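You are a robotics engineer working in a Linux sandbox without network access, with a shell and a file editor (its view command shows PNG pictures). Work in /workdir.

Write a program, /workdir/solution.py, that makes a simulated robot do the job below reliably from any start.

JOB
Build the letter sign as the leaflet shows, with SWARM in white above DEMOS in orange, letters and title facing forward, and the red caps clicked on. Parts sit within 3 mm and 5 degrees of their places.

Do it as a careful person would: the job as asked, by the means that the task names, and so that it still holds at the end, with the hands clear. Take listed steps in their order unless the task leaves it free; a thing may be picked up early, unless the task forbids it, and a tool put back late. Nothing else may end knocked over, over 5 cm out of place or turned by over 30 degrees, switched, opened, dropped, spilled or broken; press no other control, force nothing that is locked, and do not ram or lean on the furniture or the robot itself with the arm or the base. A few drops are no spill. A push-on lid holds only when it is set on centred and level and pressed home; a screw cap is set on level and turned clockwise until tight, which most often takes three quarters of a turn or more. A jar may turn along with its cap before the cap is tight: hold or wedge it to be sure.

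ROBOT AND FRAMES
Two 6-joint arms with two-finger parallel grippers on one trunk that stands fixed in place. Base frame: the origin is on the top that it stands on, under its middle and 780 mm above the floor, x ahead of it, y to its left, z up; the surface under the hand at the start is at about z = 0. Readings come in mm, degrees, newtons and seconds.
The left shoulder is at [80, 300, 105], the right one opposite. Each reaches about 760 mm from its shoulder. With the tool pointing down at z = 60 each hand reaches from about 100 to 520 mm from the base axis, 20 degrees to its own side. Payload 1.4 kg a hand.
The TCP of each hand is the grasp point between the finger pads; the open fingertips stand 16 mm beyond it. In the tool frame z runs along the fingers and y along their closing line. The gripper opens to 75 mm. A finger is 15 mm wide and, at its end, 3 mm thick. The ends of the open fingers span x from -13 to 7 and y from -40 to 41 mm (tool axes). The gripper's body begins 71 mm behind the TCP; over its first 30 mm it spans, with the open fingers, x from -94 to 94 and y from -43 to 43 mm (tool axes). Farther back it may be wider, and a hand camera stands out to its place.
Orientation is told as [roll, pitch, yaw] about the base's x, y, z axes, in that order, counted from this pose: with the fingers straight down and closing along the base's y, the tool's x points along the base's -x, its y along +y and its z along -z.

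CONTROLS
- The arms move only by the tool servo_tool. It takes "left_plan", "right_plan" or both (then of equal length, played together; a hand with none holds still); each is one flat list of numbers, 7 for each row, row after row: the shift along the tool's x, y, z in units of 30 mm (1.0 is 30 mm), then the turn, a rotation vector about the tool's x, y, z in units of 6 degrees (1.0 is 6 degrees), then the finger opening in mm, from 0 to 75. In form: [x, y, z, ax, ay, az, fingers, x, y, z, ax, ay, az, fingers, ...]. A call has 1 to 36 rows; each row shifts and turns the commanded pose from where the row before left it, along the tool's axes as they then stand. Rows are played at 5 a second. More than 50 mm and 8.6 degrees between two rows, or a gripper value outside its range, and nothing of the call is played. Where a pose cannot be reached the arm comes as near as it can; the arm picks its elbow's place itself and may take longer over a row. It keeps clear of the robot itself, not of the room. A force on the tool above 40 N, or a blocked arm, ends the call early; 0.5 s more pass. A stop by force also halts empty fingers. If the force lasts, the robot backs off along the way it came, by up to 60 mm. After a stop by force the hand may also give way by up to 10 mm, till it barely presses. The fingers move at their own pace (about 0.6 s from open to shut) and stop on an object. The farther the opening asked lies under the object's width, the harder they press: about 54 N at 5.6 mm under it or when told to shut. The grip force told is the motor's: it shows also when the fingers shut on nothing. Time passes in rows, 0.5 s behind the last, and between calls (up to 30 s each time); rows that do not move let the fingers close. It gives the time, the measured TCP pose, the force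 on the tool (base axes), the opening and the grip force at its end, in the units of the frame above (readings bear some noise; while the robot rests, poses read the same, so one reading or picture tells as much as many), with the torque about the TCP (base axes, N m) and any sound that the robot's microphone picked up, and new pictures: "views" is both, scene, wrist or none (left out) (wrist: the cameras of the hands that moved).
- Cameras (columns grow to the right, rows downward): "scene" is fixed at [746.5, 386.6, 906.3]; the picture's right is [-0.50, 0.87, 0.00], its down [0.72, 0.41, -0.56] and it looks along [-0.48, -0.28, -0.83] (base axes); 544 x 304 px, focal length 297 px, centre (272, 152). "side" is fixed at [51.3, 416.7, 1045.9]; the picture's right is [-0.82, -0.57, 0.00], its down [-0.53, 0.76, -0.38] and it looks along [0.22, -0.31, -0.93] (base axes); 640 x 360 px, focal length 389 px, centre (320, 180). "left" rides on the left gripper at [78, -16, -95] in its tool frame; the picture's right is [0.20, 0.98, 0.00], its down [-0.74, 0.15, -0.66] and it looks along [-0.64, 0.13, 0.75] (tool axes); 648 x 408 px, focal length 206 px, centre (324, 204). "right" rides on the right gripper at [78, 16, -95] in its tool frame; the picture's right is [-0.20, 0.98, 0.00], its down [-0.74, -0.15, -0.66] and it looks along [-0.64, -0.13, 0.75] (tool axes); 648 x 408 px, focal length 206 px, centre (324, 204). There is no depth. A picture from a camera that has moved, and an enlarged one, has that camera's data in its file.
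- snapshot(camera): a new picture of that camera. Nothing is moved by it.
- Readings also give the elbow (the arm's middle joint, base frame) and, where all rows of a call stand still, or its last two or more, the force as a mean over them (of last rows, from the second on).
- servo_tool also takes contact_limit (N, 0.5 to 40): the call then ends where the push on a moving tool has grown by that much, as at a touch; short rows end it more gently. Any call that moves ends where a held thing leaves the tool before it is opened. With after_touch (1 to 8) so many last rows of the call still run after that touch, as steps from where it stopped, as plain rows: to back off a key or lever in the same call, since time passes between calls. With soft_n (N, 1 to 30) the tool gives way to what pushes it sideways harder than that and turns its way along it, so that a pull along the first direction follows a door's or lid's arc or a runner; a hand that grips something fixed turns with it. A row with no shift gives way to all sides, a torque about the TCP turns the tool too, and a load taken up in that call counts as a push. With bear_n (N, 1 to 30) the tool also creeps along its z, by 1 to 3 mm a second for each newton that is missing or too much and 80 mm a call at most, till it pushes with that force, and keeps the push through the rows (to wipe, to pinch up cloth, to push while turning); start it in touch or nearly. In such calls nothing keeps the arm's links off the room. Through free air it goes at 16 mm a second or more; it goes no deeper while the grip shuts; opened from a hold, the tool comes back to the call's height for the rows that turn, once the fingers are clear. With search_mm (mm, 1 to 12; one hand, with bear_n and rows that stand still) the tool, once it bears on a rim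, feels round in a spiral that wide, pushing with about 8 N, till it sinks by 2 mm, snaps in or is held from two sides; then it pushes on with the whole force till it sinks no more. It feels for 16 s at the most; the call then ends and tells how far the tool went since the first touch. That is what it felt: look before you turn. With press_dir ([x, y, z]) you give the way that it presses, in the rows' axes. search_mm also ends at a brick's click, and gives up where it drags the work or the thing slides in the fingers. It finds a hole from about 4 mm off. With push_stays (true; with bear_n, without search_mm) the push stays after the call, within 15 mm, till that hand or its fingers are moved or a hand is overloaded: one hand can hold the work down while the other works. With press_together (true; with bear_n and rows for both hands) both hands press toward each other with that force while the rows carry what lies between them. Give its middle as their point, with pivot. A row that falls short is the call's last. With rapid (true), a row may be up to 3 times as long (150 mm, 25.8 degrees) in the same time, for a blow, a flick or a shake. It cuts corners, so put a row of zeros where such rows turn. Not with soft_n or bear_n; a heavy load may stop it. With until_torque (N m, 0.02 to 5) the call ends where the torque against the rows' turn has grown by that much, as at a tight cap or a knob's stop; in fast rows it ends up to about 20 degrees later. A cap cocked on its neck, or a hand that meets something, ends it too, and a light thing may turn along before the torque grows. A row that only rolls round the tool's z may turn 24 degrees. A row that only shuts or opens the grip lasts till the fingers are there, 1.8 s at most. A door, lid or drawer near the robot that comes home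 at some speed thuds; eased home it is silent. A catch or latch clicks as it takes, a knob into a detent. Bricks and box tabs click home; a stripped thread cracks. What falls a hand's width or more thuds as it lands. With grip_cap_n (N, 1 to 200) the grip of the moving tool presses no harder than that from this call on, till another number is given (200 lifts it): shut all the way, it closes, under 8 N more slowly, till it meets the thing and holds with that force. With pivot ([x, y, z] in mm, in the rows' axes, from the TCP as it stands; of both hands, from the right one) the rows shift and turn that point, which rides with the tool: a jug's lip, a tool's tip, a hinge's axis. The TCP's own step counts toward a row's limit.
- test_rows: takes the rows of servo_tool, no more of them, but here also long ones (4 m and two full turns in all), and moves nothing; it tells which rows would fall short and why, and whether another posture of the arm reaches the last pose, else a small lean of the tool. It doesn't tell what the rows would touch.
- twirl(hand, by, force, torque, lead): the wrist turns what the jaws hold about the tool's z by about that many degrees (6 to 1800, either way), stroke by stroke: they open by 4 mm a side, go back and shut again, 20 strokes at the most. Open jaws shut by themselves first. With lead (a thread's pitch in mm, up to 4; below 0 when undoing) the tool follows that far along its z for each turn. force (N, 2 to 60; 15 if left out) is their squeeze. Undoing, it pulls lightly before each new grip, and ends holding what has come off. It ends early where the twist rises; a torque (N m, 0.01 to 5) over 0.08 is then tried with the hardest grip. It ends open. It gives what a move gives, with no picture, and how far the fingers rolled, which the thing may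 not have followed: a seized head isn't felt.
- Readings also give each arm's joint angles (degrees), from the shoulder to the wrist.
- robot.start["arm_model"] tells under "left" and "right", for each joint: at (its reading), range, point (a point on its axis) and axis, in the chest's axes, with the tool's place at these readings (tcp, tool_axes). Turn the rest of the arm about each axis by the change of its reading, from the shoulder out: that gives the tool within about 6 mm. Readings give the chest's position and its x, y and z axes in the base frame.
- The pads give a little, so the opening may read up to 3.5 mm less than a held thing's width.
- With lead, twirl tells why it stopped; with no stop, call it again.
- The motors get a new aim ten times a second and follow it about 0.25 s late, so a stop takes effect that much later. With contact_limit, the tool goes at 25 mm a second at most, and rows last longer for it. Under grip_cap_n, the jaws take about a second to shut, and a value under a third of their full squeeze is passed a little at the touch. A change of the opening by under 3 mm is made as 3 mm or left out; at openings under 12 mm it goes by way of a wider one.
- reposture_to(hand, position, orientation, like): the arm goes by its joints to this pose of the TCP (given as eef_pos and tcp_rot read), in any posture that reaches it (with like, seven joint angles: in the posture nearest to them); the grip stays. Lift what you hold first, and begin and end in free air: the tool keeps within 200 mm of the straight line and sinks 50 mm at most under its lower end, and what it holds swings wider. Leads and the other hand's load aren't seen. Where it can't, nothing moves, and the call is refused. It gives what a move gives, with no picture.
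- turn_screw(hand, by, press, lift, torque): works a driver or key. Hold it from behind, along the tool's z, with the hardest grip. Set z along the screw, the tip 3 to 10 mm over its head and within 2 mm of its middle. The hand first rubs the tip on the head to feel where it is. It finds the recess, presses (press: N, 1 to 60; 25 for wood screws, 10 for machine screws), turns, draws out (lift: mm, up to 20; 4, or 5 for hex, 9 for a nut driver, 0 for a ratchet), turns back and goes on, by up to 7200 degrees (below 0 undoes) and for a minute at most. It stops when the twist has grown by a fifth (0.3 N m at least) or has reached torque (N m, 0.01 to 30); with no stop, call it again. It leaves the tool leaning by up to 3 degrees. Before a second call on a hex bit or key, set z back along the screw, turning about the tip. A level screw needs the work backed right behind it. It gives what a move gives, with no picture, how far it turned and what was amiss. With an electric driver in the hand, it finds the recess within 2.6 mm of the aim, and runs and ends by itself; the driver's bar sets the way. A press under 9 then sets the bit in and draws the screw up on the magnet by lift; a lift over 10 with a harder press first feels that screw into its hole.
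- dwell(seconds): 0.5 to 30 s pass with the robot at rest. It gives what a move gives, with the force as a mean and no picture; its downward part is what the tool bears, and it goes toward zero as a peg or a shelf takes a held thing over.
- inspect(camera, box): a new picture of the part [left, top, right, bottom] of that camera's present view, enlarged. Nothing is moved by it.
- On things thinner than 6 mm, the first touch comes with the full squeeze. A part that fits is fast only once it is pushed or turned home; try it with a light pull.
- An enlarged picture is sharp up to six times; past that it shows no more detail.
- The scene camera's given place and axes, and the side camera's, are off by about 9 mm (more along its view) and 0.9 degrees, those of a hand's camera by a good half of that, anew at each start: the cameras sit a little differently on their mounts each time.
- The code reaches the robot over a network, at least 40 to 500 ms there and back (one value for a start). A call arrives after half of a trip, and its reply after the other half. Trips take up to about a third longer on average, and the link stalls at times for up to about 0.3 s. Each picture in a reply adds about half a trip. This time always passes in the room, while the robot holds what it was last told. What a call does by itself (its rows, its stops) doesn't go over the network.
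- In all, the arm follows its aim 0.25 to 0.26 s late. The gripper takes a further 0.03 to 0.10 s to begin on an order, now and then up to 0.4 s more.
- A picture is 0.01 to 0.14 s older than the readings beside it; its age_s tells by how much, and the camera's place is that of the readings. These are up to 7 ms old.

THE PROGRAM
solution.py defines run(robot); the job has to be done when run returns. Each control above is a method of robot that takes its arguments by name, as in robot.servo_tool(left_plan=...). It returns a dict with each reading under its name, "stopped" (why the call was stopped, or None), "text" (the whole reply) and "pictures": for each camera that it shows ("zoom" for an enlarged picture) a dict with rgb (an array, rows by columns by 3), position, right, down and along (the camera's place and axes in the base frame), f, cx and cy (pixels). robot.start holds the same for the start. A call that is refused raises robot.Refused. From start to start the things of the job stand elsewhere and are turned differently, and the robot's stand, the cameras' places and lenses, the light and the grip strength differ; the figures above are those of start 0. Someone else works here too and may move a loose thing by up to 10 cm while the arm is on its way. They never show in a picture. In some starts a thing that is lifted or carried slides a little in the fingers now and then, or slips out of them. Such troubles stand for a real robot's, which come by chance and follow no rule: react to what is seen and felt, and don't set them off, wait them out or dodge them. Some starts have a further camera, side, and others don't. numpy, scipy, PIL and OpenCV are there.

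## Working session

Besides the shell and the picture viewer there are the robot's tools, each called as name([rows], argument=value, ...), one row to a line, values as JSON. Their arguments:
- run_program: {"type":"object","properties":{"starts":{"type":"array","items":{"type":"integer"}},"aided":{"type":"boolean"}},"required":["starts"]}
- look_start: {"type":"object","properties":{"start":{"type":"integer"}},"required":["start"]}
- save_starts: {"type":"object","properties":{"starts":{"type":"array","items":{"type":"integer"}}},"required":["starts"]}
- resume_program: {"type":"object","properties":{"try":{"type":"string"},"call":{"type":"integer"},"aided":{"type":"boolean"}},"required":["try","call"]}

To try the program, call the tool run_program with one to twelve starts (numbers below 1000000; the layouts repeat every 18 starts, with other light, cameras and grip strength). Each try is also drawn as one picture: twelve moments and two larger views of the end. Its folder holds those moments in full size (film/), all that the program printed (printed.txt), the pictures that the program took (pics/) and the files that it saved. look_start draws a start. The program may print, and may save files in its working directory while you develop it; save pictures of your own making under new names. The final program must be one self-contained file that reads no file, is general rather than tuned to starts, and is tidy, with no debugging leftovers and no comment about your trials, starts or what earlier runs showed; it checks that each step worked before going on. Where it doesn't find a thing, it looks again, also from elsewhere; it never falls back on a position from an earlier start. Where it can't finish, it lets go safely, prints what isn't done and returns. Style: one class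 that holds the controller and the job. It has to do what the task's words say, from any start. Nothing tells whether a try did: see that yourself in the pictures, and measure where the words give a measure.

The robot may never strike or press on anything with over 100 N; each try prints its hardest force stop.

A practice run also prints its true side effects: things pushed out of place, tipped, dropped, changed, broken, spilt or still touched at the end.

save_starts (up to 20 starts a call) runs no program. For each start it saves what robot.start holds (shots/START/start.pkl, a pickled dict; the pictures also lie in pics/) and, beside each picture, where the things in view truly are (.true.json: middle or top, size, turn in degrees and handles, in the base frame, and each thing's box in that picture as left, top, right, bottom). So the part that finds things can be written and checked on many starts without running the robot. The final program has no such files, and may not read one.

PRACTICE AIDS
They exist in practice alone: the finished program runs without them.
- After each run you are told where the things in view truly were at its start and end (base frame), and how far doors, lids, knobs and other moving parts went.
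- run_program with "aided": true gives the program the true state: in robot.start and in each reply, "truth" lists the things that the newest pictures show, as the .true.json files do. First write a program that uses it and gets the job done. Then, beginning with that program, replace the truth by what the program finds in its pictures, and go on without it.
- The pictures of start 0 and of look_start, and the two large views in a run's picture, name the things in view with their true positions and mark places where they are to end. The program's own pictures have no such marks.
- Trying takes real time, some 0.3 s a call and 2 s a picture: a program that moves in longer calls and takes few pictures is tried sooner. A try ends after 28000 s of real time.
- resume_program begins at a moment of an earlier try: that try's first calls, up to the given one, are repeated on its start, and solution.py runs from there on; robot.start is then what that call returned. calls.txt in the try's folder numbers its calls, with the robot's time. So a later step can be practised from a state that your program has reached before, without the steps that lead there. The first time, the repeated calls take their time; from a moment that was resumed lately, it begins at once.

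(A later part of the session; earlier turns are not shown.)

```bash
cd /workdir; cat src/p3*.py src/p4*.py
```

```text
# ---------------------------------------------------------------- pictures

# The edges of a finger that its hand's camera always sees, and those that it sees from the pad's side.
FINGER_BACK = [[(5.1, 2.6, 15.6), (6.2, 6.75, -12.5), (6.35, 20.85, -47.3)],
               [(5.1, 2.6, 15.6), (4.4, 0, 15.9)]]
FINGER_FAR = [[(4.4, 0, 15.9), (-6.3, 0.1, 16), (-17.8, 0, 2.1), (-29.9, 0.65, -12), (-51.2, 2, -38)]]
HAND_BEGINS = 0.417


def camera_pose(picture):
    left, _, right = np.linalg.svd(np.c_[picture["right"], picture["down"], picture["along"]])
    pose = shift(*picture["position"])
    pose[:3, :3] = left @ right
    return pose


def open_view(picture, **facts):
    """A picture with its lens. Its pose in the room, its mount on the tool and its mask are set later."""
    return Record(image=cv2.GaussianBlur(picture["rgb"].astype("f4"), (0, 0), 0.7), focus=picture["f"],
                  centre=np.array([picture["cx"], picture["cy"]]) - 0.5, maps=None, **facts)


def pixels(view, points):
    """Where points of the camera's frame show in the picture."""
    return points[..., :2] / np.maximum(points[..., 2:], 1e-3) * view.focus + view.centre


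def sample(image, spots):
    flat = np.ascontiguousarray(spots.reshape(-1, spots.shape[-2], 2), "f4")
    found = cv2.remap(image, flat, None, cv2.INTER_LINEAR, borderMode=cv2.BORDER_REPLICATE)
    return found.reshape(spots.shape[:-1] + image.shape[2:])


def mask_hand(view):
    """Marks the pixels that the two fingers (1 and 2) and the rest of the hand (4) cover."""
    view.mask = np.zeros(view.image.shape[:2], "u1")
    for bit, sign in ((1, 1), (2, -1)):
        layer = np.zeros_like(view.mask)
        for piece in zip(FINGER, FINGER[1:]):
            corners = [(x, sign * (view.opening / 2 + y), z) for z, far, near, thick in piece
                       for x in (far - 0.7, near + 0.7) for y in (-0.5, thick + 1)]
            outline = pixels(view, carry(inverse(view.mount), corners))
            cv2.fillConvexPoly(layer, cv2.convexHull(outline.round().astype("i4")), bit)
        view.mask |= cv2.dilate(layer, None)
    view.mask[max(0, int(view.centre[1] + HAND_BEGINS * view.focus)):] = 4
    view.mask[:3] = view.mask[-3:] = view.mask[:, :3] = view.mask[:, -3:] = 4


def in_sight(view, points, others=()):
    """Whether points of the room show in a view, past the hand and past others, given as (shape, pose)."""
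    local = carry(inverse(view.pose), points)
    spot = pixels(view, local).round().clip(0, np.array(view.mask.shape[::-1]) - 1).astype(int)
    cover = view.mask[spot[:, 1], spot[:, 0]]
    across = carry(view.mount, local)[:, 1]
    shown = (local[:, 2] > 15) & (cover < 4)
    for bit, sign in ((1, 1), (2, -1)):
        before_pad = np.maximum(sign * across - 1.5, sign * view.mount[1, 3] + 1) < view.opening / 2
        shown &= before_pad | (cover & bit == 0)
    if others and shown.any():
        eye, middle = view.pose[:3, 3], points[shown].mean(0)
        toward = np.array([pose[:3, :3] @ shape.middle + pose[:3, 3] for shape, pose in others]) - eye
        ray = middle - eye
        apart = np.linalg.norm(toward - (toward @ ray / (ray @ ray)).clip(0, 1)[:, None] * ray, axis=1)
        apart -= np.linalg.norm(points[shown] - middle, axis=1).max()
        for (shape, pose), distance in zip(others, apart):
            if distance < shape.radius:
                back = inverse(pose)
                shown[shown] = ~hides(shape, carry(back, points[shown]), carry(back, eye))
    return shown


def trace(view, points, tangents, reach):
    """Seeks edges across a model's edges (camera frame). Gives the normals, and the three best finds
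    of each point: their distances along its normal from the picture's corner, and their strengths."""
    spots = pixels(view, points)
    along = unit(pixels(view, points + tangents / 2) - spots)
    normals = along[:, ::-1] * [-1, 1]
    steps = np.arange(-reach - 2, reach + 3)
    strips = sample(view.image, spots[None, :, None] + normals[:, None] * steps[:, None]
                    + np.multiply.outer([-1.5, 0, 1.5], along)[:, :, None])
    profile = strips.mean(0)
    slope = np.linalg.norm(profile[:, 2:] - profile[:, :-2], axis=2) / 2
    sideways = np.linalg.norm(strips[0] - strips[2], axis=2)[:, 2:-2] / 3
    level = (profile[:, 4:] + profile[:, :-4]).max(2) / 2 + 25
    before, here, after = slope[:, :-2], slope[:, 1:-1], slope[:, 2:]
    strength = np.where((here >= before) & (here > after), (here - 1.5 * sideways).clip(0) / level, 0)
    offset = steps[2:-2] + (before - after) / np.minimum(before - 2 * here + after, -1e-6) / 2
    best = np.argsort(-strength, 1)[:, :3]
    found = (spots * normals).sum(1)[:, None] + np.take_along_axis(offset, best, 1)
    return normals, found, np.take_along_axis(strength, best, 1)


def misfit(view, pose, points, normals, found):
    """How far the finds lie from a frame's points (pixels), and how its twist moves these."""
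    local = carry(inverse(view.pose) @ pose, points)
    slope = np.c_[normals, -(local[:, :2] * normals).sum(1) / local[:, 2]] * view.focus / local[:, 2:]
    slope = slope @ view.pose[:3, :3].T @ pose[:3, :3]
    return found - (pixels(view, local) * normals).sum(1)[:, None], np.c_[slope, np.cross(points, slope)]


def fit(sights, pose, doubt):
    """Fits a frame's pose to edges. sights: (view, points, tangents); doubt: the covariance of its twist.
    Gives the pose, what the pictures tell of the twist (information, pull) and how well they bear it out."""
    prior, twist, width = np.linalg.inv(doubt), np.zeros(6), None
    root = np.linalg.cholesky(doubt)
    while True:
        traces = []
        for view, points, tangents in sights:
            local = inverse(view.pose) @ pose @ from_twist(twist)
            scale = view.focus / carry(local, points)[:, 2]
            if width is None:
                ahead = unit(np.cross(tangents, carry(inverse(local), np.zeros(3)) - points))
                wobble = np.linalg.norm(np.c_[ahead, np.cross(points, ahead)] @ root, axis=1)
                reach = 2.5 * np.percentile(wobble * scale, 80)
            else:
                reach = 2 * width * np.median(scale)
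            finds = trace(view, carry(local, points), tangents @ local[:3, :3].T, int(min(reach, 45)) + 2)
            traces.append((view, points, scale, *finds))
        scale, strength = (np.concatenate([entry[i] for entry in traces]) for i in (2, 5))
        clear = strength ** 2 / (strength ** 2 + 0.03 ** 2)
        trust = clear * np.sqrt(strength.clip(0, 0.3) / 0.3 + 0.05)
        first = width is None
        width = np.median(wobble) * 0.6 if first else width / 2.5
        blur = np.hypot(0.55, scale * max(width, 0.25))[:, None]
        for step in range(2):
            now = pose @ from_twist(twist)
            gaps, slopes = map(np.concatenate, zip(*[misfit(view, now, points, normals, found)
                                                     for view, points, _, normals, found, _ in traces]))
            if first and step == 0 and np.median(blur) > 1.2:
                draws = np.vstack([np.zeros(6), CHANCE.normal(size=(300, 6))]) @ root.T
                few = slice(None, None, len(gaps) // 150 + 1)
                left = (gaps[few] - (draws @ slopes[few].T)[..., None]) / blur[few]
                twist = draws[(trust[few] / (1 + left ** 2)).max(2).sum(1).argmax()]
                gaps = gaps - (slopes @ twist)[:, None]
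            near = np.exp(-0.5 * (gaps / blur) ** 2)
            pick = np.arange(len(gaps)), (trust * near).argmax(1)
            weight = (trust * near)[pick] / blur[:, 0] ** 2 * scale.clip(0, 1) / 2
            information = slopes.T @ (slopes * weight[:, None])
            pull = slopes.T @ (weight * gaps[pick]) + information @ twist
            twist = np.linalg.solve(information + prior, pull)
        if width <= 0.25 and not first:
            ends = np.cumsum([len(points) for _, points, _ in sights])[:-1]
            return Record(pose=pose @ from_twist(twist), twist=twist, information=information, pull=pull,
                          support=np.split((clear * near)[pick], ends))


def sight(view, shape, pose, others=(), most=400):
    """The edge points of a part that a view shows, or None if they are too few."""
    middle = carry(inverse(view.pose) @ pose, shape.middle)
    borders = np.array([-view.centre, view.image.shape[1::-1] - view.centre]) / view.focus
    if ((middle[:2] - borders * middle[2]) * [[-1], [1]] / np.hypot(1, borders)).max() > shape.radius:
        return None
    chosen = edges_toward(shape, carry(inverse(pose), view.pose[:3, 3]))
    chosen = chosen[in_sight(view, carry(pose, shape.points[chosen]), others)]
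    if len(chosen) < 12:
        return None
    chosen = chosen[np.linspace(0, len(chosen) - 1, min(most, len(chosen))).astype(int)]
    return view, shape.points[chosen], shape.tangents[chosen]


def find_mount(views):
    """The camera's true pose on the tool, from the outlines of the open fingers in its views."""
    told = views[0].mount
    blend = Record(**vars(views[0]))
    blend.image = sum(np.sqrt(view.image * 255) for view in views) / len(views)
    points, tangents = [], []
    for sign, line in itertools.product((1, -1), FINGER_BACK + FINGER_FAR):
        line = (np.array(line) + [0, blend.opening / 2, 0]) * [1, sign, 1]
        for start, end in zip(line, line[1:]):
            count = int(np.linalg.norm(end - start) / 1.2) + 1
            points += [start + (end - start) * (i + 0.5) / count for i in range(count)]
            tangents += [unit(end - start)] * count
    points, tangents = carry(inverse(told), points), np.array(tangents) @ told[:3, :3]
    keep = points[:, 1] < HAND_BEGINS * points[:, 2]
    points, tangents = points[keep], tangents[keep]
    normals = unit(pixels(blend, points + tangents) - pixels(blend, points))[:, ::-1] * [-1, 1]
    shifts = lattice(np.arange(-12, 13), np.arange(-12, 13), np.arange(-24, 25, 2))
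    spots = pixels(blend, points[::2] + shifts[:, None])
    grey = blend.image.sum(2)
    step = abs(sample(grey, spots + normals[::2]) - sample(grey, spots - normals[::2]))
    best = shift(*shifts[step.clip(0, 60).mean(1).argmax()])
    blend.pose = np.eye(4)
    for size in (2, 1):
        best = fit([(blend, points, tangents)], best, doubts(size, 0.6)).pose
    return told @ inverse(best)


# ---------------------------------------------------------------- colours and searching

def likeness(rgb, colour):
    """How well picture values suit a colour, from 0 to 1."""
    red, green, blue = np.moveaxis(np.log(rgb + 10), -1, 0)
    warm, rosy = red - blue, red - green
    vivid = ramp(rosy - 0.22 * warm, 0.08, 0.2) * ramp(warm, 0.2, 0.5)
    if colour == "blue":
        return ramp(warm, -0.2, -0.45)
    if colour == "red":
        return vivid * ramp(rosy - 0.66 * warm, -0.08, 0.08)
    if colour == "orange":
        return vivid * ramp(rosy - 0.7 * warm, 0.1, -0.1)
    if colour == "wood":
        return ramp(warm, 0.08, 0.2) * ramp(red, np.log(70), np.log(130)) * (1 - vivid)
    plain = (1 - vivid) * ramp(warm, -0.7, -0.4)
    if colour == "white":
        return plain * ramp(blue, np.log(70), np.log(170))
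    return plain * ramp(warm, 0.3, 0.12) * ramp(blue, np.log(240), np.log(170))


def white_balance(views):
    """The gains that make the table's cloth grey."""
    values = np.log(np.concatenate([view.image[view.mask == 0][::20] for view in views]) + 10)
    tints = values - values[:, 1:2]
    dull = (values[:, 1] > np.log(50)) & (abs(tints).max(1) < 0.3)
    warm = tints[dull, 0] - tints[dull, 2]
    return np.exp(-np.median(tints[dull][warm < np.percentile(warm, 70)], 0)).astype("f4")


def ground_grid(step):
    return lattice(np.arange(100, 520, step), np.arange(-500, 700, step), [0.0]).reshape(len(range(100, 520, step)), -1, 3)


def ground_map(view, points, colour):
    """A view's colour on a level grid, and how much it counts there."""
    local = carry(inverse(view.pose), points)
    spots = pixels(view, local)
    weight = (sample(view.mask, spots) == 0) * ramp(local[..., 2], 20, 40)
    distance = np.linalg.norm(local, axis=-1)
    weight *= ramp((view.pose[2, 3] - points[..., 2]) / distance, 0.3, 0.8) * (250 / distance).clip(0, 1)
    return likeness(sample(view.image, spots), colour), weight.astype("f4")


def mean_map(views, points, colour):
    values, weights = np.swapaxes([ground_map(view, points, colour) for view in views], 0, 1)
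    return (values * weights).sum(0) / (weights.sum(0) + 0.05)


COLOURS = ("blue", "red", "orange", "white", "grey", "wood")
TILE = 30.0
TILE_PLACES = lattice(*[np.arange(-12.5, 15, 5)] * 2, [0.0])


def evidence(view):
    """Half-size maps for and against an edge in each of eight directions, and for and against each colour."""
    if view.maps is None:
        across, down = (cv2.Sobel(view.image, -1, *order, scale=1 / 8) for order in ((1, 0), (0, 1)))
        level = cv2.blur(view.image.max(2), (5, 5)) + 25
        double = (across ** 2 - down ** 2).sum(2), 2 * (across * down).sum(2)
        power = np.hypot(*double) + 1e-6
        strength = power / (power + (0.04 * level) ** 2)
        edges = np.array([cv2.dilate(strength * ramp((double[0] * np.cos(angle) + double[1] * np.sin(angle)) / power,
                                                     0.55, 0.9), np.ones((5, 5))) for angle in np.arange(8, dtype="f4") * np.pi / 4])
        edges = np.array([cv2.blur(edge, (3, 3))[::2, ::2] for edge in edges])
        colours = np.array([likeness(view.image[::2, ::2], colour) for colour in COLOURS])
        maps = np.concatenate([edges - 0.4 * edges.mean(0) - 0.25, colours - 0.5]) * (view.mask[::2, ::2] == 0)
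        view.maps = (maps * 100).astype("i1")
    return view.maps


def outlooks(shape, eyes):
    """For each eye, a fixed number of the shape's edge points that show from about its direction."""
    cells = (unit(eyes - shape.middle) * 4).round()
    keys = ((cells + 4) @ [81, 9, 1]).astype(int)
    for i in np.flatnonzero(shape.outlooks[keys, 0] < 0):
        if shape.outlooks[keys[i], 0] < 0:
            chosen = edges_toward(shape, shape.middle + unit(cells[i] + 0.1) * (250 + shape.radius))
            shape.outlooks[keys[i]] = CHANCE.choice(chosen, 40, replace=len(chosen) < 40)
    return shape.outlooks[keys]


def votes(view, kind, poses):
    """What a view says for each of these poses, shifted to each place of a tile."""
    shape, maps = kind.shape, evidence(view)
    local = inverse(view.pose) @ poses
    chosen = outlooks(shape, inverse(local)[:, :3, 3])
    points = carry(local, shape.points[chosen])
    along = pixels(view, carry(local, shape.points[chosen] + shape.tangents[chosen])) - pixels(view, points)
    layers = np.round(np.arctan2(along[..., 0], -along[..., 1]) * 8 / np.pi).astype("i4") % 8
    core = carry(local, shape.core[:12])
    layers = np.c_[layers, np.full(core.shape[:2], 8 + COLOURS.index(kind.colour), "i4")]
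    points, places = np.concatenate([points, core], 1).astype("f4"), (TILE_PLACES @ view.pose[:3, :3]).astype("f4")
    x, y, z = (points[:, None, :, i] + places[:, i, None] for i in range(3))
    scale = np.float32(view.focus / 2) / np.maximum(z, 1)
    column = (x * scale + np.float32(view.centre[0] / 2 + 0.5)).clip(0, maps.shape[2] - 1).astype("i4")
    row = (y * scale + np.float32(view.centre[1] / 2 + 0.5)).clip(0, maps.shape[1] - 1).astype("i4")
    return maps.take((layers[:, None] * maps.shape[1] + row) * maps.shape[2] + column).mean(2, "f4") / 100


def best_views(views, points, count, others=()):
    """The views that show these points most fully and largest, each with its worth."""
    worth = [in_sight(view, points, others).mean() ** 2
             * min(2, view.focus / np.linalg.norm(points.mean(0) - view.pose[:3, 3])) for view in views]
    return [(views[i], worth[i]) for i in np.argsort(worth)[::-1][:count] if worth[i] > 0.3 * max(max(worth), 0.1)]


def judge(views, kind, pose, doubt, others):
    """Fits a part to these views. The score, up to 1, tells how well edges and colour agree; the merit also
    grows with the length of the edges that agree, and falls with that of those that don't."""
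    sights = [seen for seen in (sight(view, kind.shape, pose, others, 200) for view in views) if seen]
    if not sights:
        return Record(kind=kind, pose=pose, score=0, merit=-np.inf)
    found = fit(sights, pose, doubt)
    core, support = carry(found.pose, kind.shape.core[:30]), np.concatenate(found.support)
    colour = np.concatenate([likeness(sample(view.image, pixels(view, carry(inverse(view.pose), core))), kind.colour)
                             [in_sight(view, core, others)] for view in views] + [[0]])
    return Record(kind=kind, pose=found.pose, score=support.mean() * (0.4 + 0.6 * ramp(colour.mean(), 0.1, 0.6)),
                  merit=(support - 0.4).sum())


def vantages(side):
    """Postures to look from."""
    joints = CHANCE.uniform([-110, -40, -55, -80, -55, -110], [110, 50, 65, -8, 55, 110], (60000, 6))
    tools = forward(side, joints)
    x, z = tools[:, 0, 3], tools[:, 2, 3]
    return joints[(x > 130) & (x < 470) & (z > 80) & (z < 290) & (tools[:, 2, 2] < -0.6)][:7000]


def view_worth(lens, cameras, points, faces):
    """How well each camera pose shows each point and the face there, and from which of six sides."""
    local = carry(inverse(cameras).astype("f4"), points).astype("f4")
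    covered = cv2.dilate(lens.mask, np.ones((45, 45))) > 0
    spots = pixels(lens, local).clip(0, np.array(covered.shape[::-1]) - 1).astype("i4")
    rays = (cameras[:, None, :3, 3] - points).astype("f4")
    distance = np.linalg.norm(rays, axis=2)
    worth = (lens.focus ** 2 / (local[..., 2].clip(1) * distance)).clip(0, 1) * ramp(local[..., 2], 60, 100)
    worth *= ~covered[spots[..., 1], spots[..., 0]] * ramp(rays[..., 2] / distance, 0.37, 0.6) * ramp(rays[..., 2] / distance, 1.05, 0.93)
    if faces is not None:
        worth *= ramp(abs((rays * faces).sum(2)) / distance, 0.2, 0.65)
    return worth, np.round(np.arctan2(rays[..., 1], rays[..., 0]) * 3 / np.pi).astype("i1") % 6
```

```bash
cd /workdir; cat src/p5*.py; cat src/p6*.py
```

```text
# ---------------------------------------------------------------- the robot and its job

JOINT_OFFSETS = (0.5, 0.6, 0.6, 2.5, 1.2, 2.5)
DETOUR = 5
CERTAIN = np.zeros((6, 6))
WANDER = doubts(0.6, 0.17)
PICTURE_FLOOR = doubts(0.15, 0.2)


class SignBuilder:
    """Arms and parts are frames in one tree, and one Kalman filter holds the doubts about all of them."""

    def __init__(self, robot):
        self.robot, self.reply = robot, robot.start
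        self.frames, self.doubt = [], np.zeros((0, 0))
        self.arms = [self.add_arm(side) for side in SIDES]
        self.busy, self.parts, self.board = self.arms[0], [], None
        self.site, self.half_width, self.floor = shift(290) @ turn(2, -90), 450, 125
        self.mishaps, self.lost_near = [], None
        self.seats = sign_seats()

    # ------------------------------------------------------------ what is known

    def add_frame(self, parent, step, doubt, **facts):
        """A frame's pose is its parent's, then its step as planned or read, then its error as estimated."""
        count = len(self.doubt)
        frame = Record(parent=parent, step=step, error=np.eye(4), slot=slice(count, count + 6), **facts)
        self.doubt = np.pad(self.doubt, (0, 6))
        self.doubt[frame.slot, frame.slot] = doubt
        self.frames.append(frame)
        return frame

    def add_arm(self, side):
        links = [self.add_frame(None, shift(*SHOULDER[side]), doubts(6, 0.5))]
        for axis, offset in zip(JOINT_AXES, JOINT_OFFSETS):
            links.append(self.add_frame(links[-1], None, doubts(0.3, 0.1 + offset * np.eye(3)[axis])))
        flange = self.add_frame(links[-1], LINKS[-1], doubts(1, 0.5))
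        picture = self.reply["pictures"][side]
        lens = open_view(picture, opening=WIDE_OPEN, mount=inverse(read_tool(self.reply, side)) @ camera_pose(picture))
        mask_hand(lens)
        arm = Record(side=side, links=links[1:], flange=flange, tool=self.add_frame(flange, np.eye(4), WANDER),
                     joints=np.zeros(6), command=None, opening=WIDE_OPEN, holds=None, width=0,
                     lens=lens, gains=1, vantages=vantages(side))
        self.set_joints(arm, read_joints(self.reply, side))
        return arm

    def set_joints(self, arm, joints):
        """Takes a reading in. What was seen of the tool's wander fades with the way that the arm went."""
        for link, before, axis, angle in zip(arm.links, (np.eye(4), *LINKS), JOINT_AXES, joints):
            link.step = before @ turn(axis, angle)
        kept, slot = np.exp(-np.linalg.norm(joints - arm.joints) / 30), arm.tool.slot
        arm.joints, arm.tool.error = joints, from_twist(to_twist(arm.tool.error) * kept)
        self.doubt[slot] *= kept
        self.doubt[:, slot] *= kept
        self.doubt[slot, slot] += (1 - kept ** 2) * WANDER

    def note(self, reply):
        self.reply = reply
        for arm in self.arms:
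            self.set_joints(arm, read_joints(reply, arm.side))

    def pose(self, frame):
        local = frame.step @ frame.error
        return local if frame.parent is None else self.pose(frame.parent) @ local

    def lever(self, frame):
        """How the errors of all frames turn into a twist of this one."""
        lever, below = np.zeros((6, len(self.doubt))), np.eye(4)
        while frame is not None:
            lever[:, frame.slot] = adjoint(inverse(below))
            below, frame = frame.step @ frame.error @ below, frame.parent
        return lever

    def correct(self, change):
        for frame in self.frames:
            frame.error = frame.error @ from_twist(change[frame.slot])

    def settle(self, part, parent, pose, doubt):
        """Lets a part ride on another frame from now on, at this pose in the room."""
        part.parent, part.error = parent, np.eye(4)
        part.step = pose if parent is None else inverse(self.pose(parent)) @ pose
        self.doubt[part.slot] = self.doubt[:, part.slot] = 0
        self.doubt[part.slot, part.slot] = doubt

    def bodies(self, without=()):
        return [(part.kind.shape, self.pose(part)) for part in self.parts if part not in without]

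    def measure(self, view, part, slack=CERTAIN, wander=CERTAIN):
        """Fits one part to a view; None if the view shows too little of it.
        slack: how far the part may have shifted; wander: doubt about the tool that holds for this view alone."""
        tool, pose = view.arm.tool, self.pose(part)
        seen = sight(view, part.kind.shape, pose, self.bodies([part, self.board]))
        if seen is None:
            return None
        onto = adjoint(inverse(pose) @ self.pose(tool))
        lever, floor = self.lever(part) - onto @ self.lever(tool), PICTURE_FLOOR + onto @ wander @ onto.T
        found = fit([seen], pose, lever @ self.doubt @ lever.T + floor + slack)
        soften = np.linalg.inv(np.eye(6) + found.information @ floor)
        return Record(lever=lever, twist=found.twist, support=found.support[0].mean(),
                      information=soften @ found.information, pull=soften @ found.pull)

    def fuse(self, measures):
        """Learns from the measures that agree with each other."""
        if not measures:
            return
        levers, informations = (np.array([getattr(m, name) for m in measures]) for name in ("lever", "information"))
        twists, pulls = np.array([m.twist for m in measures]), np.array([m.pull for m in measures])
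        weights = trust = ramp(np.array([m.support for m in measures]), 0.25, 0.5)
        for patience in (400, 100, 30, 15, 15):
            information = np.vstack(levers).T @ np.vstack(informations * weights[:, None, None] @ levers)
            doubt = np.linalg.solve(np.eye(len(self.doubt)) + self.doubt @ information, self.doubt)
            change = doubt @ np.vstack(levers).T @ (pulls * weights[:, None]).ravel()
            left = twists - levers @ change
            weights = trust / (1 + np.einsum("mi,mij,mj->m", left, informations, left) / patience) ** 2
        self.correct(change)
        self.doubt = (doubt + doubt.T) / 2

    def study(self, view, parts, restless=()):
        """Learns from one view, and tells how well it bears out each part that it shows.
        restless: parts with the doubt about how far each may have shifted."""
        self.revisit(view)
        measures = {part: measure for part in parts if (measure := self.measure(view, part))}
        for part, slack in restless:
            shifted = part in measures and self.measure(view, part, slack)
            if shifted and shifted.support > measures[part].support + 0.05:
                self.doubt[part.slot, part.slot] += slack
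                measures[part] = shifted
        self.fuse(list(measures.values()))
        self.revisit(view)
        return {part: measure.support for part, measure in measures.items()}

    def calibrate(self, views, rounds):
        """Learns from many views at once. Each round starts from the last one's poses, but doubts them anew."""
        start = self.doubt.copy()
        for _ in range(rounds):
            self.doubt, measures = 0.85 * self.doubt + 0.15 * start, []
            for view in views:
                self.revisit(view)
                for part in self.parts:
                    measures.append(self.measure(view, part, wander=WANDER))
                    if measures[-1]:
                        measures[-1].lever[:, view.arm.tool.slot] = 0
            self.doubt = start.copy()
            self.fuse([m for m in measures if m])

    def revisit(self, view):
        """Sets the arm's frames back to the moment of a view."""
        self.set_joints(view.arm, view.joints)
        view.pose = self.pose(view.arm.tool) @ view.mount

    def align_views(self, views):
        """Calibrates the arms roughly, so that the blue and the wood lie in the same places in all views."""
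        prior, total = np.linalg.inv(self.doubt), np.zeros(len(self.doubt))
        for blur in (3, 3, 2, 2, 1.2, 1.2, 0.8, 0.8):
            levers, information, pull = [], prior.copy(), -prior @ total
            for view in views:
                self.revisit(view)
                levers.append(adjoint(self.pose(view.arm.tool)) @ self.lever(view.arm.tool))
            levers = np.vstack(levers)
            for colour, height in (("blue", BOARD_TOP + 11), ("wood", BOARD_TOP)):
                points = ground_grid(7) + [0, 0, height]
                values, weights, slopes = [], [], []
                for view in views:
                    value, weight = ground_map(view, points, colour)
                    shown = cv2.GaussianBlur((weight > 0).astype("f4"), None, blur)
                    value = cv2.GaussianBlur(value * (weight > 0), None, blur) / (shown + 1e-6)
                    rays = points - view.pose[:3, 3]
                    slope = np.dstack([*np.gradient(value, 7), 0 * value])
                    slope[..., 2] = -(slope * rays).sum(2) / rays[..., 2]
                    values.append(value.ravel())
                    weights.append((weight * ramp(shown, 0.7, 0.95)).ravel())
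                    slopes.append(np.dstack([slope, np.cross(points, slope)]).reshape(-1, 6))
                values, weights, slopes = np.array(values), np.array(weights), np.array(slopes)
                gaps = values - (values * weights).sum(0) / (weights.sum(0) + 1e-6)
                weights = weights / (1 + (gaps / 0.25) ** 2)
                gaps = values - (values * weights).sum(0) / (weights.sum(0) + 1e-6)
                weighted = slopes * weights[..., None]
                shared = np.hstack(weighted) / np.sqrt(weights.sum(0) + 1e-6)[:, None]
                own = block_diag(*np.swapaxes(weighted, 1, 2) @ slopes)
                information += levers.T @ (own - shared.T @ shared) @ levers
                pull += levers.T @ np.einsum("vgi,vg->vi", weighted, gaps).ravel()
            change = np.linalg.solve(information, pull)
            self.correct(change)
            total += change
        self.doubt = np.linalg.inv(information)
        for view in views:
            self.revisit(view)

    # ------------------------------------------------------------ finding the parts

    def ground(self, places):
        """The height of the board or the table at these places."""
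        if self.board is None:
            return np.full(np.shape(places)[:-1], BOARD_TOP)
        local = carry(inverse(self.pose(self.board)), np.asarray(places)[..., :2] @ np.eye(2, 3))
        return BOARD_TOP * (abs(local[..., :2]) < BOARD.shape.size[:2] / 2).all(-1)

    def on_edge(self, kind, pose):
        """Whether a part lies partly on the board and partly beside it."""
        corners = carry(pose, kind.shape.corners + 3 * np.sign(kind.shape.corners - kind.shape.middle))
        return kind not in (RAIL, BOARD) and np.ptp(self.ground(corners)) > 0

    def resting_doubt(self, kind, pose, across):
        reach = kind.shape.radius
        height, tilt = (3, 250 / reach) if self.on_edge(kind, pose) else (0.7, 40 / reach)
        return spread(pose, across, height, tilt, across * 60 / max(reach, 25))

    def lay_down(self, part, pose, across):
        """Takes a part as lying loose here: exactly flat if it nearly is, away from the board's edge."""
        kind, doubt = part.kind, self.resting_doubt(part.kind, pose, across)
        middle = carry(pose, kind.shape.middle)
        for rest in kind.rests[:3]:
            level = pose @ inverse(rest)
            if tilt_of(level) < 3 and not self.on_edge(kind, pose):
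                pose = shift(*middle[:2], 0 if kind is BOARD else self.ground(middle)) @ turn(2, yaw_of(level)) @ rest
                doubt = spread(pose, across, 0.1, 4 / kind.shape.radius, across * 60 / max(kind.shape.radius, 25))
                break
        self.settle(part, None, pose, doubt)

    def crowded(self, points, margin=0):
        """Which points lie in a known part's box."""
        return np.any([(abs(carry(inverse(pose), points) - shape.middle) < shape.size / 2 + margin).all(-1)
                       for shape, pose in self.bodies([self.board])] + [np.zeros(points.shape[:-1], bool)], 0)

    def candidates(self, kind, tiles, rests, count):
        """The likeliest poses of a kind of part, from a coarse search. tiles: (place, its views)."""
        step = min(15, np.degrees(6 / np.linalg.norm(kind.shape.size[:2] / 2)))
        poses = np.concatenate([turn(2, np.arange(0, 360 / (1 if i else len(kind.alike)), step)) @ rest
                                for i, rest in enumerate(kind.rests[:rests])])
        found, kept = [], []
        for place, views in tiles:
            there = shift(*place, 0 if kind is BOARD else self.ground(place)) @ poses
            scores = sum(worth * votes(view, kind, there) for view, worth in views)
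            scores /= sum(worth for _, worth in views) + 0.3
            found += [(scores[i].max(), shift(*TILE_PLACES[scores[i].argmax()]) @ there[i])
                      for i in np.argsort(-scores.max(1))[:3]]
        for _, pose in sorted(found, key=lambda entry: -entry[0]):
            marks = carry(pose @ np.array(kind.alike), kind.shape.middle + np.diag(kind.shape.size) / 2)
            if (all(abs(marks - other).max((1, 2)).min() > 12 for other, _ in kept)
                    and self.crowded(carry(pose, kind.shape.core[:50])).mean() < 0.15):
                kept.append((marks[0], pose))
            if len(kept) == count:
                break
        return [pose for _, pose in kept]

    def seek(self, views, wanted, places, rests, least):
        """Finds what it can of the wanted parts, which are of one colour, in the tiles at these places."""
        big, others, tiles = wanted[0].shape.radius > 100, self.bodies([self.board]), []
        probes = places[:, None] @ np.eye(2, 3) + lattice([-10, 0, 10], [-10, 0, 10], [12, 20, 36])
        coloured = mean_map(views, probes, wanted[0].colour) * ~self.crowded(probes, 3)
        for place in places[(coloured.max(1) > 0.5) | (wanted[0] is BOARD)]:
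            tiles.append((place, best_views(views, np.r_[place, 25] + lattice(*[[-20, 20]] * 3), 7 if big else 4)))
        tiles = [tile for tile in tiles if tile[1]]
        finds = [self.appraise(views, kind, pose, others)
                 for kind in {kind.name: kind for kind in wanted}.values()
                 for pose in self.candidates(kind, tiles, rests, 3 + 2 * wanted.count(kind) + 2 * rests)]
        wanted, found = list(wanted), []
        for find in sorted(finds, key=lambda find: -find.score):
            free = find.kind is BOARD or self.crowded(carry(find.pose, find.kind.shape.core[:50])).mean() < 0.1
            if find.score > least and find.kind in wanted and free:
                wanted.remove(find.kind)
                found.append(self.add_frame(None, find.pose, 0, kind=find.kind, sure=False))
                self.parts.append(found[-1])
                self.lay_down(found[-1], find.pose, 2)
        return found

    def appraise(self, views, kind, pose, others):
        chosen = [view for view, _ in best_views(views, carry(pose, kind.shape.core[:30]), 5, others)]
        return judge(chosen, kind, pose, self.resting_doubt(kind, pose, 3), others)

    def identify(self, part, views, least):
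        """Settles which of the parts that look alike this is and which way round it lies, or drops it."""
        others, pose = self.bodies([part, self.board]), self.pose(part)
        views = [view for view, _ in best_views(views, carry(pose, part.kind.shape.core[:30]), 6, others)]
        kinds = [kind for kind in LETTERS if kind.colour == part.kind.colour] if part.kind in LETTERS else [part.kind]
        poses = pose @ part.kind.twins
        if part.kind is CAP:
            poses = self.cap_poses(pose)
        best = max((judge(views, kind, twin, self.resting_doubt(kind, twin, 1.5), others)
                    for kind in kinds for twin in poses if kind is CAP or twin[2, 2] > -0.7), key=lambda find: find.merit)
        if best.score < least:
            self.parts.remove(part)
        else:
            part.kind, part.sure = best.kind, True
            self.lay_down(part, best.pose, 1)

    def cap_poses(self, pose):
        """All the ways that a cap can rest at about this place."""
        middle = carry(pose, CAP.shape.middle)
        there = shift(*middle[:2], self.ground(middle))
        return [pose, there, there @ CAP.rests[2], *(there @ turn(2, np.arange(0, 360, 30)) @ CAP.rests[1])]

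    def missing(self, colour):
        wanted = [kind for kind in KIT if kind.colour == colour]
        for part in self.parts:
            if part.kind in wanted:
                wanted.remove(part.kind)
        return wanted

    def tiles(self, margin, step=TILE):
        """Places on the board and up to this margin beside it or in front of it."""
        places = lattice(np.arange(110, 560, step), np.arange(-700, 900, step))
        across, back, _ = carry(inverse(self.site), places @ np.eye(2, 3)).T
        length, depth, _ = BOARD.shape.size / 2
        return places[(abs(across) < length + margin) & (back < depth) & (back > -depth - 4 * margin)]

    def survey(self):
        """Looks the table over, calibrates the arms and finds the parts."""
        views = []
        for arm in self.arms:
            self.rejoin(arm, arm.joints - [0, 22, 0, 0, 0, 0])
        for arm, inward in zip(self.arms, (-1, 1)):
            for joints in ([12, -8, 0, -14, 15, 0], [35, 0, -8, -12, 0, -40]):
                self.travel(arm, np.array(joints) * [inward, 1, 1, 1, inward, inward])
                views.append(self.look(arm))
        grid = ground_grid(10) + [0, 0, 15]
        self.site[1, 3] = np.average(grid[..., 1], weights=mean_map(views, grid, "blue") ** 2 + 1e-6)
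        self.half_width = 590
        points = np.pad(self.tiles(25, 50), ((0, 0), (0, 1)), constant_values=25) + [25, 0, 0]
        for arm in self.arms[::-1]:
            views += self.tour([arm], points, None, 7, 0.25)
            own = [view for view in views if view.arm is arm]
            arm.lens.mount, arm.gains = find_mount(own), white_balance(own)
            for view in own:
                view.mount, view.image = arm.lens.mount, view.image * arm.gains
                mask_hand(view)
        self.find_large_parts(views)
        self.find_small_parts(views)
        self.floor = 0
        self.confirm([part for part in self.parts if not part.sure])

    def find_large_parts(self, views):
        self.align_views(views)
        places = lattice(np.arange(120, 510, TILE), np.arange(-450, 660, TILE))
        rails = self.seek(views, [RAIL] * 2, places, 1, 0.2)
        if not rails:
            raise RuntimeError("the rails are not in sight")
        doubt = self.doubt.copy()
        self.calibrate(views, 1)
        self.doubt = doubt
        for view in views:
            self.revisit(view)
        middle = np.mean([self.pose(rail)[:2, 3] for rail in rails], 0)
        self.board, = self.seek(views, [BOARD], places[(abs(places - middle + [85, 0]) < [50, 80]).all(1)], 1, 0.1)
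        self.seats[0].part, = self.seek(views, [BASE], places[(abs(places - middle + [140, 0]) < [150, 170]).all(1)], 1, 0.1)
        self.refine(views, 1)
        for part in (*rails, self.seats[0].part):
            self.identify(part, views, 0.1)
        self.refine(views, 1)
        self.board.sure, pose = True, self.pose(self.board)
        self.site = pose @ HALF_TURNS[int(pose[0, 1] < 0)]

    def find_small_parts(self, views):
        for rests, least, margin in ((1, 0.42, 0), (1, 0.32, 25), (3, 0.25, 25)):
            for colour in ("orange", "red", "white", "grey"):
                if self.missing(colour):
                    self.seek(views, self.missing(colour), self.tiles(margin), rests, least)
        self.calibrate(views, 1)

    def refine(self, views, rounds):
        self.calibrate(views, rounds)
        for view in views:
            self.study(view, self.parts)

    def confirm(self, parts):
        """Takes enlarged pictures of these parts, and identifies them."""
        poses = np.array([self.pose(part) for part in parts])
        middles = np.array([carry(pose, part.kind.shape.middle) for part, pose in zip(parts, poses)])
        faces = np.array([pose[:3, part.kind.face] for part, pose in zip(parts, poses)])
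        close_ups = {part: [] for part in parts}
        for view in self.tour(self.arms, middles, faces, len(parts) + 2, 0.75):
            self.study(view, self.parts)
            for part, gain in zip(parts, view.gains):
                if gain > 0.04 and len(close_ups[part]) < 3:
                    close_ups[part].append(self.look(view.arm, carry(self.pose(part), part.kind.shape.corners)))
        for part in parts:
            self.identify(part, close_ups[part], 0.3)

    def search(self, kind):
        """Looks for a missing part, first round the place where one was lost, then all over the table."""
        views = []
        for reach, count, margin in ((140, 4, 60), (280, 5, 60), (2000, 12, 25), (2000, 12, 80)):
            places = self.tiles(margin)
            if reach < 2000 and self.lost_near is None:
                continue
            if reach < 2000:
                places = places[np.linalg.norm(places - self.lost_near[:2], axis=1) < reach]
            points = np.pad(places[::len(places) // 100 + 1], ((0, 0), (0, 1)), constant_values=25)
            for view in self.tour(self.arms, points, None, count, 0.25):
                self.study(view, self.parts)
                views.append(view)
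            for rests, least in ((1, 0.4), (5, 0.25)):
                found = self.seek(views, self.missing(kind.colour), places, rests, least)
                if found:
                    self.confirm(found)
                if self.loose(kind):
                    return
        raise LookupError(f"no {kind.name} is in sight")

    def loose(self, kind):
        return [part for part in self.parts if part.kind is kind and part.parent is None]

    def lose(self, part, reason):
        self.lost_near = self.pose(part)[:3, 3]
        self.parts.remove(part)
        raise RuntimeError(f"the {part.kind.name} {reason}")

    # ------------------------------------------------------------ looking

    def look(self, arm, points=None):
        """A view from a hand's camera; with points, an enlarged one that holds them."""
        self.note(self.reply)
        whole = np.array(arm.lens.mask.shape[::-1])
        corner, size = 0 * whole, whole
        if points is not None:
            local = carry(inverse(self.pose(arm.tool) @ arm.lens.mount), points)
            spots = pixels(arm.lens, local)
            share = max((np.ptp(spots, axis=0) / whole).max() * 1.25, arm.lens.focus / local[:, 2].mean() / 3.2)
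            size = whole * np.clip(share, 0.2, 1)
            corner = ((spots.min(0) + spots.max(0) - size) / 2).clip(0, whole - size)
        picture = self.robot.inspect(camera=arm.side, box=[int(edge) for edge in (*corner, *corner + size)])["pictures"]["zoom"]
        view = open_view(picture, arm=arm, joints=arm.joints, mount=arm.lens.mount, opening=self.reply[arm.side + "_opening"])
        view.image *= arm.gains
        mask_hand(view)
        self.revisit(view)
        return view

    def tour(self, arms, points, faces, count, fade):
        """Yields views that show these points well and from ever new sides. fade: how far one view meets a point's need."""
        need, each = np.ones((len(points), 6)), np.arange(len(points))
        cameras = {arm: self.tools_at(arm, arm.vantages) @ arm.lens.mount for arm in arms}
        worths = {arm: view_worth(arm.lens, cameras[arm], points, faces) for arm in arms}
        for _ in range(count):
            self.note(self.reply)
            offers = []
            for arm, (worth, sides) in worths.items():
                ease = np.exp(-abs(arm.vantages - arm.joints).max(1) / 300) * (1 if arm is self.busy else 0.6)
                for _ in range(4):
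                    best = np.argsort(-(worth * need[each, sides]).sum(1) * ease)[:40]
                    hands = carry(self.tools_at(arm, arm.vantages[best]), skin_at(WIDE_OPEN))
                    worth[best] *= clearances(hands, self.obstacles(arm)).min(1)[:, None] > 25
                    rays = unit(cameras[arm][best, None, :3, 3] - points)[:, :, None] * np.arange(40, 130, 20)[:, None]
                    open_lines = clearances((points[:, None] + rays).reshape(-1, 5, 3), self.part_boxes()).min(1, initial=FAR) > 3
                    worth[best] *= open_lines.reshape(len(best), -1)
                    gains = worth[best] * need[each, sides[best]]
                    offers += [(gain.sum() * ease[i], arm, i, gain) for i, gain in zip(best, gains)]
            _, arm, chosen, gains = max(offers, key=lambda offer: offer[0])
            if gains.max() < 0.08:
                return
            worth, sides = (table[chosen, :, None] for table in worths[arm])
            need *= (1 - fade * worth) * (1 - 0.75 * worth * np.cos((np.arange(6) - sides) * np.pi / 3).clip(0) ** 2)
            worth[:] = 0
            arm.opening = WIDE_OPEN
            self.travel(arm, arm.vantages[chosen])
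            view = self.look(arm)
            view.gains = gains
            yield view
```

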